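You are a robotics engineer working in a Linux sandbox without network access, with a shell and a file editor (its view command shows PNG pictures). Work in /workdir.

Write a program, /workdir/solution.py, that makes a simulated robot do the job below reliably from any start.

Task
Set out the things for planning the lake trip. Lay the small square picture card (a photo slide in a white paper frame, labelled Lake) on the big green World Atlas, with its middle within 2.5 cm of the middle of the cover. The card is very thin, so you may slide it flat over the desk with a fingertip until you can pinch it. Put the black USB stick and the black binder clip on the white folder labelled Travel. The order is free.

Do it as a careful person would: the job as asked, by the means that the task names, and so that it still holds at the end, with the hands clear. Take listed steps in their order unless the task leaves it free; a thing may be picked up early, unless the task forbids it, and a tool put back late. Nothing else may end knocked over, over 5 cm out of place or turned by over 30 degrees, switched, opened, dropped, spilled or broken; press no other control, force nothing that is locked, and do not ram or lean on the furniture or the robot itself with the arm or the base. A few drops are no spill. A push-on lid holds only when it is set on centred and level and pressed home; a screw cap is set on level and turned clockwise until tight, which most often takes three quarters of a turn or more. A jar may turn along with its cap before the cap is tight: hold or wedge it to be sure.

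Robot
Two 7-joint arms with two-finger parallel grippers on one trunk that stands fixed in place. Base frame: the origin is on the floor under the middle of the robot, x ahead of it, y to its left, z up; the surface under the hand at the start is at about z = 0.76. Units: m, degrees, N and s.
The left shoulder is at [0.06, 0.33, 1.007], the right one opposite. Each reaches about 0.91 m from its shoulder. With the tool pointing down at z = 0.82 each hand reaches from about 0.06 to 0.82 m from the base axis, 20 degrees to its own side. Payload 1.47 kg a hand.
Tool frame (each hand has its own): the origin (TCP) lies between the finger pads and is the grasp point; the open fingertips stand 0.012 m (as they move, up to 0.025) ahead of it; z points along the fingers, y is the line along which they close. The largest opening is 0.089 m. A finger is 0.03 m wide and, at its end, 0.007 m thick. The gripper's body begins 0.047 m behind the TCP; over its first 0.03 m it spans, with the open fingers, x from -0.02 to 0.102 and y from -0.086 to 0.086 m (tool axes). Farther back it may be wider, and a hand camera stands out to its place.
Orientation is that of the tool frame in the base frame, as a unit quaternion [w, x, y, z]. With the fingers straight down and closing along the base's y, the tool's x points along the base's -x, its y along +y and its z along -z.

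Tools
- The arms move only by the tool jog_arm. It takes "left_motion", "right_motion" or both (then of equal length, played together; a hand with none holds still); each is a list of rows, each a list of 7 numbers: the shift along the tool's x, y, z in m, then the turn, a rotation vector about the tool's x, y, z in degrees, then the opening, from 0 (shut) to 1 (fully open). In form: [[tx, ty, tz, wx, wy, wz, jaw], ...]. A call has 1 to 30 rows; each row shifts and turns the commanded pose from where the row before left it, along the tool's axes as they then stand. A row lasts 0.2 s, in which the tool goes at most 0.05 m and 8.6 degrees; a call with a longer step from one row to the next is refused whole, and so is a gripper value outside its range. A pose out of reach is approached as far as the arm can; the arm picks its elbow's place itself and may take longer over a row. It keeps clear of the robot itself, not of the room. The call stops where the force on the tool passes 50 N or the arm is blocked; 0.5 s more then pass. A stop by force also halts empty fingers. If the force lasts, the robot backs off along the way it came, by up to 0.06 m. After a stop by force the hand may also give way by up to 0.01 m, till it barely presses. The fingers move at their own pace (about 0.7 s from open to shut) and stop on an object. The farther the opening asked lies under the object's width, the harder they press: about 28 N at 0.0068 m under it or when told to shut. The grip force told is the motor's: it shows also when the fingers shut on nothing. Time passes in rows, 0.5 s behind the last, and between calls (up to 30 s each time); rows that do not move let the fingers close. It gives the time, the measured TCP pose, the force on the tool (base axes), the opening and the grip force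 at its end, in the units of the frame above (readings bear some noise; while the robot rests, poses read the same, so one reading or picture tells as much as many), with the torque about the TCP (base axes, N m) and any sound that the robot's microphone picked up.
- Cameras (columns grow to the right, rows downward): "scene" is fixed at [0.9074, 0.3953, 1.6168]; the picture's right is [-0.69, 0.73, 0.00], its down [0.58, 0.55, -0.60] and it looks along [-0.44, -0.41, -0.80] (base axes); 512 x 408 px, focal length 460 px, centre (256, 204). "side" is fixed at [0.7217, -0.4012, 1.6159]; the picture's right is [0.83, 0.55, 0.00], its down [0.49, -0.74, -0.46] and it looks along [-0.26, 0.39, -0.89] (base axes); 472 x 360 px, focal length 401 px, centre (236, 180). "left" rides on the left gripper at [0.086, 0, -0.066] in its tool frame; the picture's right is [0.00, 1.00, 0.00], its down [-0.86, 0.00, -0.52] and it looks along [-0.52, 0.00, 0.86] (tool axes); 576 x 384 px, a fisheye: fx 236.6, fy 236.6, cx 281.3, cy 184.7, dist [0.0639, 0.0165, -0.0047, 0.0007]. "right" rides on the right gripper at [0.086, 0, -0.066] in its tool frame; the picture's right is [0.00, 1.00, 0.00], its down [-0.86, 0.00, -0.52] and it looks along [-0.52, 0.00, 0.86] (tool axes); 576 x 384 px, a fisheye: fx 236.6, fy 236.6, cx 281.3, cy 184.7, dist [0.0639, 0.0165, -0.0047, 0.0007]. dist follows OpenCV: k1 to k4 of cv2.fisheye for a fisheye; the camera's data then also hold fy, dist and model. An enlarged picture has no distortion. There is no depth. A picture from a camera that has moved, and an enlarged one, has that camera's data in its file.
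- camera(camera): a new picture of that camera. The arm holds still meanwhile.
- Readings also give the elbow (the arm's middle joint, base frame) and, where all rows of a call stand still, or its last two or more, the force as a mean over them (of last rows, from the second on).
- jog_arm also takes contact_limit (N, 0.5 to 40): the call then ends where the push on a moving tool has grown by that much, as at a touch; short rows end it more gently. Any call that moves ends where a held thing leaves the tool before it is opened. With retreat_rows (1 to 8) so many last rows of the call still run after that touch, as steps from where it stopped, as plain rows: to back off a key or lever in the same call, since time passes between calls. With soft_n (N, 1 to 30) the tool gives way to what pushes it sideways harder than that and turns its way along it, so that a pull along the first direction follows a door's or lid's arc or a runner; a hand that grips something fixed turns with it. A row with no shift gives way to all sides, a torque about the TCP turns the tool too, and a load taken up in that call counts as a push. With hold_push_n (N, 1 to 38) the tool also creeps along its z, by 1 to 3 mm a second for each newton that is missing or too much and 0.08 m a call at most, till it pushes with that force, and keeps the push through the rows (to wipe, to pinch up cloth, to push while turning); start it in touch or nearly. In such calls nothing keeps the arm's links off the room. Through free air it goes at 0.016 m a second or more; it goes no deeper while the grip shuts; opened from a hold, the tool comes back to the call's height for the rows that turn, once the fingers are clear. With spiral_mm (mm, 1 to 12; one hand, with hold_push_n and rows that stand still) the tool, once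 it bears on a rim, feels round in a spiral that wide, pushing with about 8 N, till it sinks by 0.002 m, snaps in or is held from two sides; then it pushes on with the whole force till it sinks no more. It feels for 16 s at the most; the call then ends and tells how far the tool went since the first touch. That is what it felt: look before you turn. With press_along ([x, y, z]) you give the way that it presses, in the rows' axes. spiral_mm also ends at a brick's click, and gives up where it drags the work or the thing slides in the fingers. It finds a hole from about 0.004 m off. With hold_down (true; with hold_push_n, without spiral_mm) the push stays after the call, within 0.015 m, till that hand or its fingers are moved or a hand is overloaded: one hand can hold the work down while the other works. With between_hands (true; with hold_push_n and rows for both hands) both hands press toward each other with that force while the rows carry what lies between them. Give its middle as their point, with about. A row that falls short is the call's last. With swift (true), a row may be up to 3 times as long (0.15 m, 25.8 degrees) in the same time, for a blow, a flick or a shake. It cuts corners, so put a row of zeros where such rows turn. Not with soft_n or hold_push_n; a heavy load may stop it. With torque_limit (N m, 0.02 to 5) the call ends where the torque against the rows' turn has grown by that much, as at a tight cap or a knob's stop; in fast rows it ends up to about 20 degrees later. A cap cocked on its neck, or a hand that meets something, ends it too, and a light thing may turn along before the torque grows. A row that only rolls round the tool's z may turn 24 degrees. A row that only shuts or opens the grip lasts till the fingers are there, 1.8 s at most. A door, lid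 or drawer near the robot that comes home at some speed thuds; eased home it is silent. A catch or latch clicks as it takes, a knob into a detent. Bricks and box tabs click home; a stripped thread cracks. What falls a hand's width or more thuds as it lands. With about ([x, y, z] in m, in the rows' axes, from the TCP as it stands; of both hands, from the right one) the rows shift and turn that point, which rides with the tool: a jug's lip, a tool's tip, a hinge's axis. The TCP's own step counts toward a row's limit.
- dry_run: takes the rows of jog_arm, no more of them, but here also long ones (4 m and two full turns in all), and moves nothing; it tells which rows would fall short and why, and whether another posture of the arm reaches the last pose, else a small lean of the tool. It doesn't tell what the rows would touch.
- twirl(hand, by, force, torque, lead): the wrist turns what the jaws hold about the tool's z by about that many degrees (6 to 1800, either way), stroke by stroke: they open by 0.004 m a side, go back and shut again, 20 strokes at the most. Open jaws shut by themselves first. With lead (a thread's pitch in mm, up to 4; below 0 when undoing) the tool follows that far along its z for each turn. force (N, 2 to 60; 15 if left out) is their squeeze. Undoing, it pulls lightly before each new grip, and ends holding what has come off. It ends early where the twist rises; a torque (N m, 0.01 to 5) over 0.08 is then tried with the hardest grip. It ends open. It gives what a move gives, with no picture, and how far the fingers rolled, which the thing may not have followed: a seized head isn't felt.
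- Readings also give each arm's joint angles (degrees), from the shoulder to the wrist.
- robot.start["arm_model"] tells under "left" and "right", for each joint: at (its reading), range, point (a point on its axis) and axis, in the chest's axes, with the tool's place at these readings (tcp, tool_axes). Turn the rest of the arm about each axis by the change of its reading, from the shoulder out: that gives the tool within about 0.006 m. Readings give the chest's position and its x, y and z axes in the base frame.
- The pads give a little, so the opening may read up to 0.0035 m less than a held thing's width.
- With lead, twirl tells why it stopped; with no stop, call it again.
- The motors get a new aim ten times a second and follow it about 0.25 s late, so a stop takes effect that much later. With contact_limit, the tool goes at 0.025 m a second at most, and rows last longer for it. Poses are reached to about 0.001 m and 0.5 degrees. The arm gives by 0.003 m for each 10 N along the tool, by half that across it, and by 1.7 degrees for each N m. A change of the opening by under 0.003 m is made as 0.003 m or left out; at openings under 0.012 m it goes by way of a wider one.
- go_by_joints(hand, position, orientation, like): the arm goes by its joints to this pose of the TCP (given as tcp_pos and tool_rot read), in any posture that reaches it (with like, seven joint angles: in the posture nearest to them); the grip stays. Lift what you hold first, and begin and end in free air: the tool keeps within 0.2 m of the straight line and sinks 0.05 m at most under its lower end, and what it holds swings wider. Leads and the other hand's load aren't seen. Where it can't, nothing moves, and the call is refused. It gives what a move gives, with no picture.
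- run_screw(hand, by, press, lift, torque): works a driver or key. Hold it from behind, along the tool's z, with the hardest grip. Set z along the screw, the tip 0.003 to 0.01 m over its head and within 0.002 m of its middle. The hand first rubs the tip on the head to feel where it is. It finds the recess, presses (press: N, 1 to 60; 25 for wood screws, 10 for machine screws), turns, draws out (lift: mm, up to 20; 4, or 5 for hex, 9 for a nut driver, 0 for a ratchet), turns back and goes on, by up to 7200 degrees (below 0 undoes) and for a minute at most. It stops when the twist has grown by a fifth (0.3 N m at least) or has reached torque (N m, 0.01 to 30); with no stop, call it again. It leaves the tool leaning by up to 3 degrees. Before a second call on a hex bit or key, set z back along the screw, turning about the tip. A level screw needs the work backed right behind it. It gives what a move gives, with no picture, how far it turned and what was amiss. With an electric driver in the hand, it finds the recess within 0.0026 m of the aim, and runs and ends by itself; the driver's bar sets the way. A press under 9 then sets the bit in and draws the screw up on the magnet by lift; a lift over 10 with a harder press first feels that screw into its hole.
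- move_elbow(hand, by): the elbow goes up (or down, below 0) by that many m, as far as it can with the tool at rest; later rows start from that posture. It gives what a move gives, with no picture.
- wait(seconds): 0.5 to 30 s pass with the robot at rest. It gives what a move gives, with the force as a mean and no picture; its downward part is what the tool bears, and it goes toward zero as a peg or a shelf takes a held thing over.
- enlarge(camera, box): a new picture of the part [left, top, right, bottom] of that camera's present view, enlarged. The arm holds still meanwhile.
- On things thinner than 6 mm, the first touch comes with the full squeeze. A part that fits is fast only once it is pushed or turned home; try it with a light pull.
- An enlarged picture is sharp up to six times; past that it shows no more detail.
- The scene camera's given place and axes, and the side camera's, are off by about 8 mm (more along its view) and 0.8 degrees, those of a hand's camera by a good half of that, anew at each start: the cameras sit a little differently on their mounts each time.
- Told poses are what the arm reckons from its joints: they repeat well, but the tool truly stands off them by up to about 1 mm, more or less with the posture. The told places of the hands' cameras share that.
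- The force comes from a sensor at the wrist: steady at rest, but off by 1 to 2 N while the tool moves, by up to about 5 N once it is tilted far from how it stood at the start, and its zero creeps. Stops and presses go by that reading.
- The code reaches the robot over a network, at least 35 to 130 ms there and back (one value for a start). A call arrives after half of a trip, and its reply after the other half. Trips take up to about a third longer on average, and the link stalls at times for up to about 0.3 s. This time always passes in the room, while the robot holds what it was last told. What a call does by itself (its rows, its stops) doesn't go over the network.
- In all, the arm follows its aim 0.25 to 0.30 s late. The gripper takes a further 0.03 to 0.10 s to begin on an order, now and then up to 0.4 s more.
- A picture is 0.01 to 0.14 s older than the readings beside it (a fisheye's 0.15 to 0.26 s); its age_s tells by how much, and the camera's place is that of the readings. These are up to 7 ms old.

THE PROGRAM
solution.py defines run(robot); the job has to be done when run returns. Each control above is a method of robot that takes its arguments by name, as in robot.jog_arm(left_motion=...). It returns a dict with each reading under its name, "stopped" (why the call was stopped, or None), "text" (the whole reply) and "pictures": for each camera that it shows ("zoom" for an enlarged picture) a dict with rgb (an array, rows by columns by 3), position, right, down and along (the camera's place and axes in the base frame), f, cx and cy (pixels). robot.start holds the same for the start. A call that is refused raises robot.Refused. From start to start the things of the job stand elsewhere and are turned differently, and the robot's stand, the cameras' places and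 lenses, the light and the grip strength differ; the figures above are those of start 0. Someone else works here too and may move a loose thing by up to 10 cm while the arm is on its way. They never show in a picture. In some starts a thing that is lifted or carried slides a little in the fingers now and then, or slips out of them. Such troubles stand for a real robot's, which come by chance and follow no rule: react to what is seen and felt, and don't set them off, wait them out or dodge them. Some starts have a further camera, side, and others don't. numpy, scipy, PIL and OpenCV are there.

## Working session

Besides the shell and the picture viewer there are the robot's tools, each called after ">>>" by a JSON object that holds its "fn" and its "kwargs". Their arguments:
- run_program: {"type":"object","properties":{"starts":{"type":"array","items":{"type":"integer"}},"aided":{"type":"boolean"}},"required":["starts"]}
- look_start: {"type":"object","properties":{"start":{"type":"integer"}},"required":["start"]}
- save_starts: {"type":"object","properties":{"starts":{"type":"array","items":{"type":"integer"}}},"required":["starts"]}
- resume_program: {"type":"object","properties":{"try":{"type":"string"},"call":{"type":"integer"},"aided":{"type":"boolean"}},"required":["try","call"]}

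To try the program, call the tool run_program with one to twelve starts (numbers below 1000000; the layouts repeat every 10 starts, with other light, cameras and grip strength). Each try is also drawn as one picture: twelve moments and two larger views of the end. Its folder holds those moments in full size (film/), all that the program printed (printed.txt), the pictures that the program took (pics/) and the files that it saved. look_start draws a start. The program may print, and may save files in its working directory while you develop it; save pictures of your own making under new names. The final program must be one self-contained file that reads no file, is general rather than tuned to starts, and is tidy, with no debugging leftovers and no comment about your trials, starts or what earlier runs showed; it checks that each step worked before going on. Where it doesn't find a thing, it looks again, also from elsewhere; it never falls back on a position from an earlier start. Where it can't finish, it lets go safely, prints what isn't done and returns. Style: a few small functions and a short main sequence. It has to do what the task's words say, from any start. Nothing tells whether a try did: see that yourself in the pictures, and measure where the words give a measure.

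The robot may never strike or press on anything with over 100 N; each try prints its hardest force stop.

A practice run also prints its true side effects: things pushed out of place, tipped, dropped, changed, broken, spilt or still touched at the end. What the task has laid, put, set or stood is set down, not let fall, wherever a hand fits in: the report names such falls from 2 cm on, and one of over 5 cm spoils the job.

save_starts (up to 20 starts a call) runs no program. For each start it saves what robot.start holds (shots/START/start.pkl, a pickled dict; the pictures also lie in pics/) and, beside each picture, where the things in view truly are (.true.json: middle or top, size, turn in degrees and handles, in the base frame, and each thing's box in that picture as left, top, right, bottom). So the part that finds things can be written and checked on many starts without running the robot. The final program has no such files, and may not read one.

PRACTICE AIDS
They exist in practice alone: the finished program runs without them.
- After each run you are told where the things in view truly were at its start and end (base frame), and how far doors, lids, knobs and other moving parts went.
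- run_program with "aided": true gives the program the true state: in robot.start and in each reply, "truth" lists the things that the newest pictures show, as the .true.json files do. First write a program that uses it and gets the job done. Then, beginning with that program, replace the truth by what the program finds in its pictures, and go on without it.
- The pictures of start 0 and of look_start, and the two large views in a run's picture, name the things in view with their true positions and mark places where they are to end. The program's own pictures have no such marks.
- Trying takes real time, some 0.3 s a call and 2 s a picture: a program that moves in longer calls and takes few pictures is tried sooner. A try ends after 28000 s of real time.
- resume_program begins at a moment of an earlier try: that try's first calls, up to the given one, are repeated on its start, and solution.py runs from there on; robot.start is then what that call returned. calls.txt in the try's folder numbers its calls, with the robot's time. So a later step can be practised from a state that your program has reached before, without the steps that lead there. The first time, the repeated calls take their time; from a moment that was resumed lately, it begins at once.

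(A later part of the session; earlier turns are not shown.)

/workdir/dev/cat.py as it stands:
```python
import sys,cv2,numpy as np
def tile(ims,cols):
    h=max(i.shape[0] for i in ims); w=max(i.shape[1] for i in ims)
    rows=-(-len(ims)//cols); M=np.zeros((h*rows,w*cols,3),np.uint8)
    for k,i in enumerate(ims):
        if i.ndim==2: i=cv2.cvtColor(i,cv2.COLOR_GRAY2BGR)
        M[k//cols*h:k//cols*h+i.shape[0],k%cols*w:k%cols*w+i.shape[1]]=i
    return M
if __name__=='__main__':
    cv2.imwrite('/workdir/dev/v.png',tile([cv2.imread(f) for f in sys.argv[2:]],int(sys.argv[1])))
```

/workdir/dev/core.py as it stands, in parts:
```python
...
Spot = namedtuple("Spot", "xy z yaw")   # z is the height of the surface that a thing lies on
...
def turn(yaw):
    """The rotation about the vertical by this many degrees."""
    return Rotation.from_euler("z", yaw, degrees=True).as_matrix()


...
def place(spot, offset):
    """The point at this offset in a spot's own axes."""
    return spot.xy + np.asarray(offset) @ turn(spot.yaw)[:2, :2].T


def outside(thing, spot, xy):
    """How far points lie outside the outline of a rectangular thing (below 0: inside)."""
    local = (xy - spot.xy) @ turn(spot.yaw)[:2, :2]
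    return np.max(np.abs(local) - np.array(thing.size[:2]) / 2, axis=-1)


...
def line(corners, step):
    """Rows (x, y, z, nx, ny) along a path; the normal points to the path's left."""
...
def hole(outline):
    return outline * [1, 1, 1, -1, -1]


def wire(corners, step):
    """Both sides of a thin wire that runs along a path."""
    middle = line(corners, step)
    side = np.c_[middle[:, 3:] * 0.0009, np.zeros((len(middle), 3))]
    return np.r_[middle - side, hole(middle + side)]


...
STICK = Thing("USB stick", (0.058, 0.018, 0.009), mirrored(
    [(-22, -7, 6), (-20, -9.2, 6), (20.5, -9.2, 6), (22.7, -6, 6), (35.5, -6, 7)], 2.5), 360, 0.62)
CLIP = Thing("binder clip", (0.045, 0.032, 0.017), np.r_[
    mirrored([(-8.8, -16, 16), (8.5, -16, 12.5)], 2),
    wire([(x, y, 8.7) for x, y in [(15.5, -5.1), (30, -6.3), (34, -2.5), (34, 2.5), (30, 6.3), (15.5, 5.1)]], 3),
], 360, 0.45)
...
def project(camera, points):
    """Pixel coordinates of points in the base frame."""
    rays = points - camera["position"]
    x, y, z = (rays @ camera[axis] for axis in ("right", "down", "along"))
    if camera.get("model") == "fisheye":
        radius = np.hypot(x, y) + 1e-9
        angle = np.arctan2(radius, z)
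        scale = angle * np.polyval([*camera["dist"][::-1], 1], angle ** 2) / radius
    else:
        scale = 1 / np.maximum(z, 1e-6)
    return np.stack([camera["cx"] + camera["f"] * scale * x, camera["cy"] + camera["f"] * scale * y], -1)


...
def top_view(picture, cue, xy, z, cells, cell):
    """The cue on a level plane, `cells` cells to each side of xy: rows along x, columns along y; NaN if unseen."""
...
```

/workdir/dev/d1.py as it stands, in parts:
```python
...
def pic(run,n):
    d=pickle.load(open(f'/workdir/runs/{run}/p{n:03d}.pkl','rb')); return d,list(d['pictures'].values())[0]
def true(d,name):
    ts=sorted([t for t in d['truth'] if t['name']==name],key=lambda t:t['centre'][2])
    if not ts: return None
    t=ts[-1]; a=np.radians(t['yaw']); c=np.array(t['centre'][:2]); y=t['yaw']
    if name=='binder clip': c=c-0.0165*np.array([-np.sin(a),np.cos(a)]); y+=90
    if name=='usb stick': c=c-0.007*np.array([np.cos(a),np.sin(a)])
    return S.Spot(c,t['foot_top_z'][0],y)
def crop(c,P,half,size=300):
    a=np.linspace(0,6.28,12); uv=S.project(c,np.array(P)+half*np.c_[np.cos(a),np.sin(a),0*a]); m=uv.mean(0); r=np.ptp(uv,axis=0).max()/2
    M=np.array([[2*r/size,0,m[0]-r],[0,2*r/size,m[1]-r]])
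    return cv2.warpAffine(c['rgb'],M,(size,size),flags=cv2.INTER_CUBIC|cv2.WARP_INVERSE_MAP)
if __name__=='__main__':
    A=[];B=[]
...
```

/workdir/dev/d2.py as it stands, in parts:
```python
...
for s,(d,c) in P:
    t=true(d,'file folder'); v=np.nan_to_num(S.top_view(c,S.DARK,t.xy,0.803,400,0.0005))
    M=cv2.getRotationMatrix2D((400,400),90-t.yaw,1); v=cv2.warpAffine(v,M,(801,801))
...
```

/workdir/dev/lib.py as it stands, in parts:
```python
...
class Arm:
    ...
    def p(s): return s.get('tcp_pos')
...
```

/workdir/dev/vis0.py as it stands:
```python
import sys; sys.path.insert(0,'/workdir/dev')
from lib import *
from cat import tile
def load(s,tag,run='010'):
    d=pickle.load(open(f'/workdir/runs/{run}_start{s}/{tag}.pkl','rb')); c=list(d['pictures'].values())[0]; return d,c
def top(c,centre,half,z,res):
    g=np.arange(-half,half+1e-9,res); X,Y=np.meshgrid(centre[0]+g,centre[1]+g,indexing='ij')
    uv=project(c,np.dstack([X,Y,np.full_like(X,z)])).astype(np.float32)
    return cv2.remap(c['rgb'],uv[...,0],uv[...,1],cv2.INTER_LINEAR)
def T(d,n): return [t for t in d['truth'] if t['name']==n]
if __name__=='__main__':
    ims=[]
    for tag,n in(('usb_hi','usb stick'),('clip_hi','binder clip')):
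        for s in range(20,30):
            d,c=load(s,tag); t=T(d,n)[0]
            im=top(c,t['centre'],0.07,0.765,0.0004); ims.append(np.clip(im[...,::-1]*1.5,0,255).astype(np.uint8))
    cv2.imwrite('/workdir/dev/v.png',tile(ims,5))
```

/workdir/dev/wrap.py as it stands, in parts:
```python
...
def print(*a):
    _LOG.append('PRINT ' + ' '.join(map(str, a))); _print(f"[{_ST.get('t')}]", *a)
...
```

View /workdir/dev/v.png

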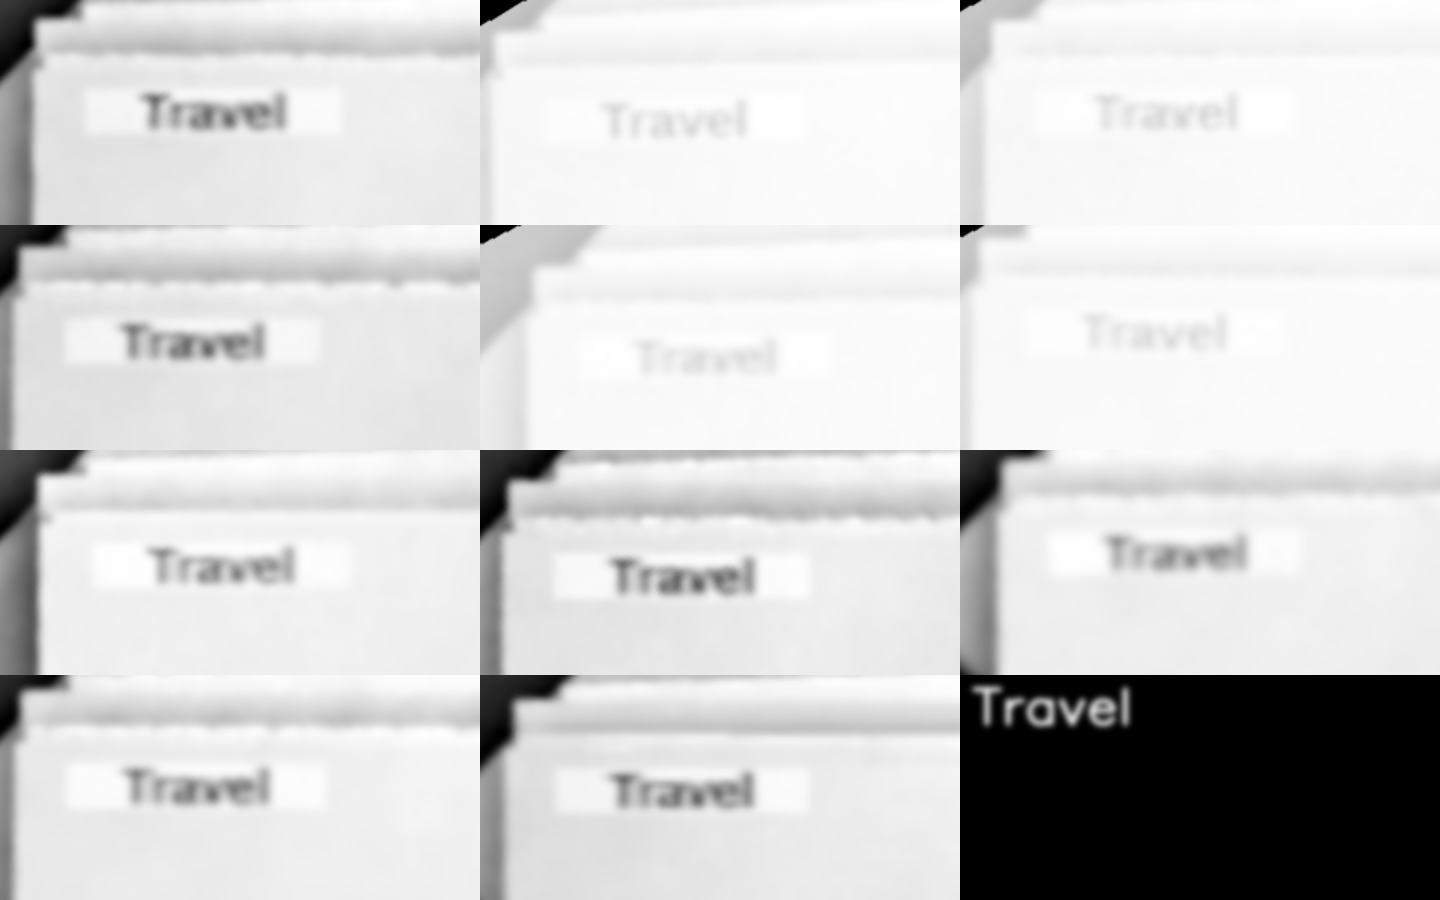

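```bash
cd /workdir/dev; cat > d3.py <<'E'
from d1 import *
from vis0 import load
import glob,os
from multiprocessing import Pool
from core import line,mirrored,wire,hole,turn
def smap(picture,cue,parts,near,reach,cell,yaws,eps=0.012,blur=1.1):
    allp=np.vstack([a for p in parts for a in p]); N=sum(len(p[0]) for p in parts)
    cells,margin=round(reach/cell),int(np.hypot(*allp[:,:2].T).max()/cell)+2; size=2*cells+1
    def edges(view):
        g=np.gradient(cv2.GaussianBlur(view,(0,0),max(blur,0.0007/cell)),min(cell*1000,1.0)); return np.nan_to_num(g/(np.hypot(*g)+eps)).astype(np.float32)
    L={z:edges(S.top_view(picture,cue,near.xy,near.z+z/500,cells+margin,cell)) for z in set(np.round(allp[:,2]*500))}
    def fit(o,axes):
        total=np.zeros((size,size),np.float32)
        for (i,j),n,z in zip(np.round(o[:,:2]@axes/cell).astype(int)+margin,o[:,3:]@axes,np.round(o[:,2]*500)):
            for g,w in zip(L[z],n): cv2.scaleAdd(g[i:i+size,j:j+size],w,total,total)
        return total
    best=np.zeros((size,size),np.float32)
    for yaw in yaws:
        ax=turn(yaw)[:2,:2].T
        best=np.maximum(best,sum(np.max([fit(a,ax) for a in p],axis=0) for p in parts))
    return best/N
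W=wire([(x,y,8.7) for x,y in [(15.5,-5.1),(30,-6.3),(34,-2.5),(34,2.5),(30,6.3),(15.5,5.1)]],3)
def e(a,b,za,zb,step=2): return line([(*a,za),(*b,zb)],step)
A,B,C,D=(-8.8,-16),(8.5,-16),(8.5,16),(-8.8,16)
V={'clip0':[(S.CLIP.outline,)],
   'clip1':[(e(A,B,16,12.5),e(A,B,2,6)),(e(B,C,12.5,12.5),e((12,-16),(12,16),8,8)),(e(C,D,12.5,16),e(C,D,6,2)),(e(D,A,16,16),e(D,A,1,1)),(W,)],
   'clip2':[(e(A,B,16,12.5),e(A,B,2,6)),(e(B,C,12.5,12.5),e((12,-16),(12,16),8,8)),(e(C,D,12.5,16),e(C,D,6,2)),(e(D,A,16,16),e(D,A,1,1)),(W,hole(W))],
   'usb0':[(S.STICK.outline,)]}
def cases(runs):
    out=[]
    for run in runs:
        for f in sorted(glob.glob(f'/workdir/runs/{run}/p*.pkl')):
            out.append(f)
    return out
def ev(f):
    d=pickle.load(open(f,'rb'))
    if 'zoom' not in d['pictures'] or 'see' not in d['who']: return []
    c=d['pictures']['zoom']; book=true(d,'book'); fo=true(d,'file folder')
    xy=(c['position']+c['along']*(0.78-c['position'][2])/c['along'][2])[:2]
    z,cue=(0.76,S.LESS_RED)
    if book and S.outside(S.ATLAS,book,xy)<0: z,cue=0.795,S.MORE_RED
    if fo and fo.z>0.79 and S.outside(S.FOLDER,fo,xy)<0: z,cue=0.803,S.DARK
    reach=0.11 if c['position'][2]>1.0 else 0.03; out=[]
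    for k,parts in V.items():
        t=true(d,'binder clip' if 'clip' in k else 'usb stick'); m=smap(c,cue,parts,S.Spot(xy,z,0),reach,0.0007,range(0,360,4)); n=len(m)//2; tr=None
        if t is not None:
            i,j=np.round((t.xy-xy)/0.0007).astype(int)+n
            if 10<i<2*n-10 and 10<j<2*n-10 and abs(t.z-z)<0.004: tr=m[i-10:i+10,j-10:j+10].max()
            m[max(0,i-60):max(0,i+60),max(0,j-60):max(0,j+60)]=0
        out.append((k,os.path.basename(f)[1:4],z,tr,m.max()))
    return out
if __name__=='__main__':
    cv2.setNumThreads(1)
    R=sum(Pool(2).map(ev,[f for f in cases(sys.argv[1:]) if not 42<int(f[-7:-4])<52]),[])
    for k in V:
        for z in (0.76,0.795,0.803):
            r=[x for x in R if x[0]==k and x[2]==z]
            print(k,z,'true',[(x[1],round(float(x[3]),2)) for x in sorted([x for x in r if x[3] is not None],key=lambda x:x[3])[:5]],'false',[(x[1],round(float(x[4]),2)) for x in sorted(r,key=lambda x:-x[4])[:4]])
E
time python d3.py 012_start0
```

```text
clip0 0.76 true [('015', 0.5), ('024', 0.52), ('022', 0.58), ('023', 0.62)] false [('031', 0.41), ('061', 0.4), ('059', 0.39), ('040', 0.39)]
clip0 0.795 true [('026', 0.37), ('035', 0.39), ('025', 0.41), ('052', 0.44), ('034', 0.44)] false [('028', 0.43), ('019', 0.39), ('020', 0.38), ('037', 0.37)]
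clip0 0.803 true [('055', 0.42), ('056', 0.45)] false [('021', 0.38), ('055', 0.37), ('033', 0.37), ('042', 0.37)]
clip1 0.76 true [('015', 0.5), ('024', 0.56), ('022', 0.58), ('023', 0.62)] false [('040', 0.48), ('059', 0.47), ('061', 0.46), ('063', 0.45)]
clip1 0.795 true [('026', 0.45), ('035', 0.5), ('052', 0.51), ('034', 0.52), ('054', 0.52)] false [('028', 0.43), ('020', 0.4), ('019', 0.39), ('018', 0.38)]
clip1 0.803 true [('055', 0.5), ('056', 0.53)] false [('056', 0.41), ('055', 0.41), ('021', 0.41), ('033', 0.4)]
clip2 0.76 true [('015', 0.5), ('024', 0.56), ('022', 0.58), ('023', 0.62)] false [('040', 0.48), ('059', 0.47), ('061', 0.46), ('031', 0.46)]
clip2 0.795 true [('026', 0.45), ('035', 0.5), ('052', 0.51), ('034', 0.52), ('054', 0.52)] false [('028', 0.43), ('037', 0.41), ('020', 0.4), ('019', 0.39)]
clip2 0.803 true [('055', 0.54), ('056', 0.56)] false [('042', 0.41), ('056', 0.41), ('055', 0.41), ('033', 0.41)]
usb0 0.76 true [('017', 0.66), ('016', 0.67), ('015', 0.7)] false [('031', 0.56), ('040', 0.54), ('022', 0.48), ('039', 0.46)]
usb0 0.795 true [('018', 0.67), ('020', 0.72)] false [('034', 0.59), ('026', 0.58), ('035', 0.58), ('025', 0.58)]
usb0 0.803 true [('055', 0.61), ('021', 0.61), ('056', 0.61), ('033', 0.64)] false [('056', 0.47), ('055', 0.47), ('042', 0.45), ('021', 0.41)]
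real	0m47.125s
user	1m21.791s
sys	0m4.653s
```

```bash
cd /workdir/dev; cat > d4.py <<'E'
from d3 import *
def feats(c,cue,parts,body,spot):
    "region features at a candidate"
    img=np.log(cv2.GaussianBlur(c['rgb'].astype(np.float32),(0,0),1.2)+4)
    def samp(P,h):
        uv=S.project(c,np.c_[S.place(spot,P),np.full(len(P),spot.z+h)]).astype(np.float32)[None]
        return cv2.remap(img,uv,None,cv2.INTER_LINEAR,borderMode=cv2.BORDER_REPLICATE)[0]
    (l,w,h)=body; g=np.stack(np.meshgrid(np.linspace(-1,1,9),np.linspace(-1,1,9)),-1).reshape(-1,2)
    I=samp(g*[l-.003,w-.003],h); ring=g[np.abs(g).max(1)==1]
    O=np.r_[samp(ring*[l+.009,w+.009],h/2)]
    ci,co=I@np.float32(cue),O@np.float32(cue)
    return dict(dV=np.median(I.max(1))-np.median(O.max(1)),dc=np.median(ci)-np.median(co),sep=np.mean(ci[:,None]>co[None]),
                iq=np.subtract(*np.percentile(I[:,1],[70,10])),oq=np.subtract(*np.percentile(O[:,1],[80,20])))
def best(c,cue,parts,near,reach):
    m=smap(c,cue,parts,near,reach,0.0007,range(0,360,4)); return m
def yaw_at(c,cue,parts,xy,z):
    sc=[smap(c,cue,parts,S.Spot(xy,z,0),0.0007,0.0007,[y]).max() for y in range(0,360,4)] if 0 else None
def ev2(f):
    d=pickle.load(open(f,'rb'))
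    if 'zoom' not in d['pictures'] or 'see' not in d['who']: return []
    c=d['pictures']['zoom']; book=true(d,'book'); fo=true(d,'file folder')
    xy=(c['position']+c['along']*(0.78-c['position'][2])/c['along'][2])[:2]
    z,cue=(0.76,S.LESS_RED)
    if book and S.outside(S.ATLAS,book,xy)<0: z,cue=0.795,S.MORE_RED
    if fo and fo.z>0.79 and S.outside(S.FOLDER,fo,xy)<0: z,cue=0.803,S.DARK
    reach=0.11 if c['position'][2]>1.0 else 0.03; out=[]
    for k,body in (('clip1',(.0085,.016,.014)),('usb0',(.022,.009,.008))):
        t=true(d,'binder clip' if 'clip' in k else 'usb stick'); m,arg=smap(c,cue,V[k],S.Spot(xy,z,0),reach,0.0007,range(0,360,4),both=True); n=len(m)//2
        for r in range(4):
            i,j=np.unravel_index(m.argmax(),m.shape); sc=m[i,j]
            if sc<(0.36 if 'clip' in k else 0.44): break
            sp=S.Spot(xy+(np.array([i,j])-n)*0.0007,z,arg[i,j]); m[max(0,i-40):i+40,max(0,j-40):j+40]=0
            dist=np.linalg.norm(sp.xy-t.xy) if t else 9
            if 0.015<dist<0.04: continue
            out.append((k,f[14:17]+f[-13:-9]+f[-8:-4],z,dist<0.015,float(sc),feats(c,cue,V[k],body,sp),crop(c,[*sp.xy,z+.01],0.04,130)))
    return out
if __name__=='__main__':
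    cv2.setNumThreads(1)
    R=sum(Pool(2).map(ev2,[f for f in cases(sys.argv[1:]) if not ('012_' in f and 42<int(f[-7:-4])<52)]),[])
    pickle.dump(R,open('/tmp/R.pkl','wb')); ims=[]
    for x in sorted(R,key=lambda x:(x[0],not x[3],-x[4])):
        im=x[6][...,::-1].copy(); F=x[5]
        for r,s in enumerate([f"{x[0][:3]} {'T' if x[3] else 'F'} {x[4]:.2f}",f"dV{F['dV']:.2f} c{F['dc']:.2f}",f"s{F['sep']:.2f} i{F['iq']:.2f} o{F['oq']:.1f}"]):
            cv2.putText(im,s,(1,[11,114,126][r]),0,0.42,(0,255,0) if x[3] else (255,0,255),1)
        ims.append(im)
    cv2.imwrite('v.png',tile(ims,12))
E
sed -i 's/eps=0.012,blur=1.1):/eps=0.012,blur=1.1,both=False):/; s/    best=np.zeros((size,size),np.float32)$/    best=np.zeros((size,size),np.float32); arg=best.copy()/; s/        best=np.maximum(best,sum(np.max(\[fit(a,ax) for a in p\],axis=0) for p in parts))/        tot=sum(np.max([fit(a,ax) for a in p],axis=0) for p in parts); arg[tot>best]=yaw; best=np.maximum(best,tot)/; s/    return best\/N/    return (best\/N,arg) if both else best\/N/' d3.py; time python d4.py 012_start0
```

```text
real	0m23.519s
user	0m41.051s
sys	0m2.349s
```

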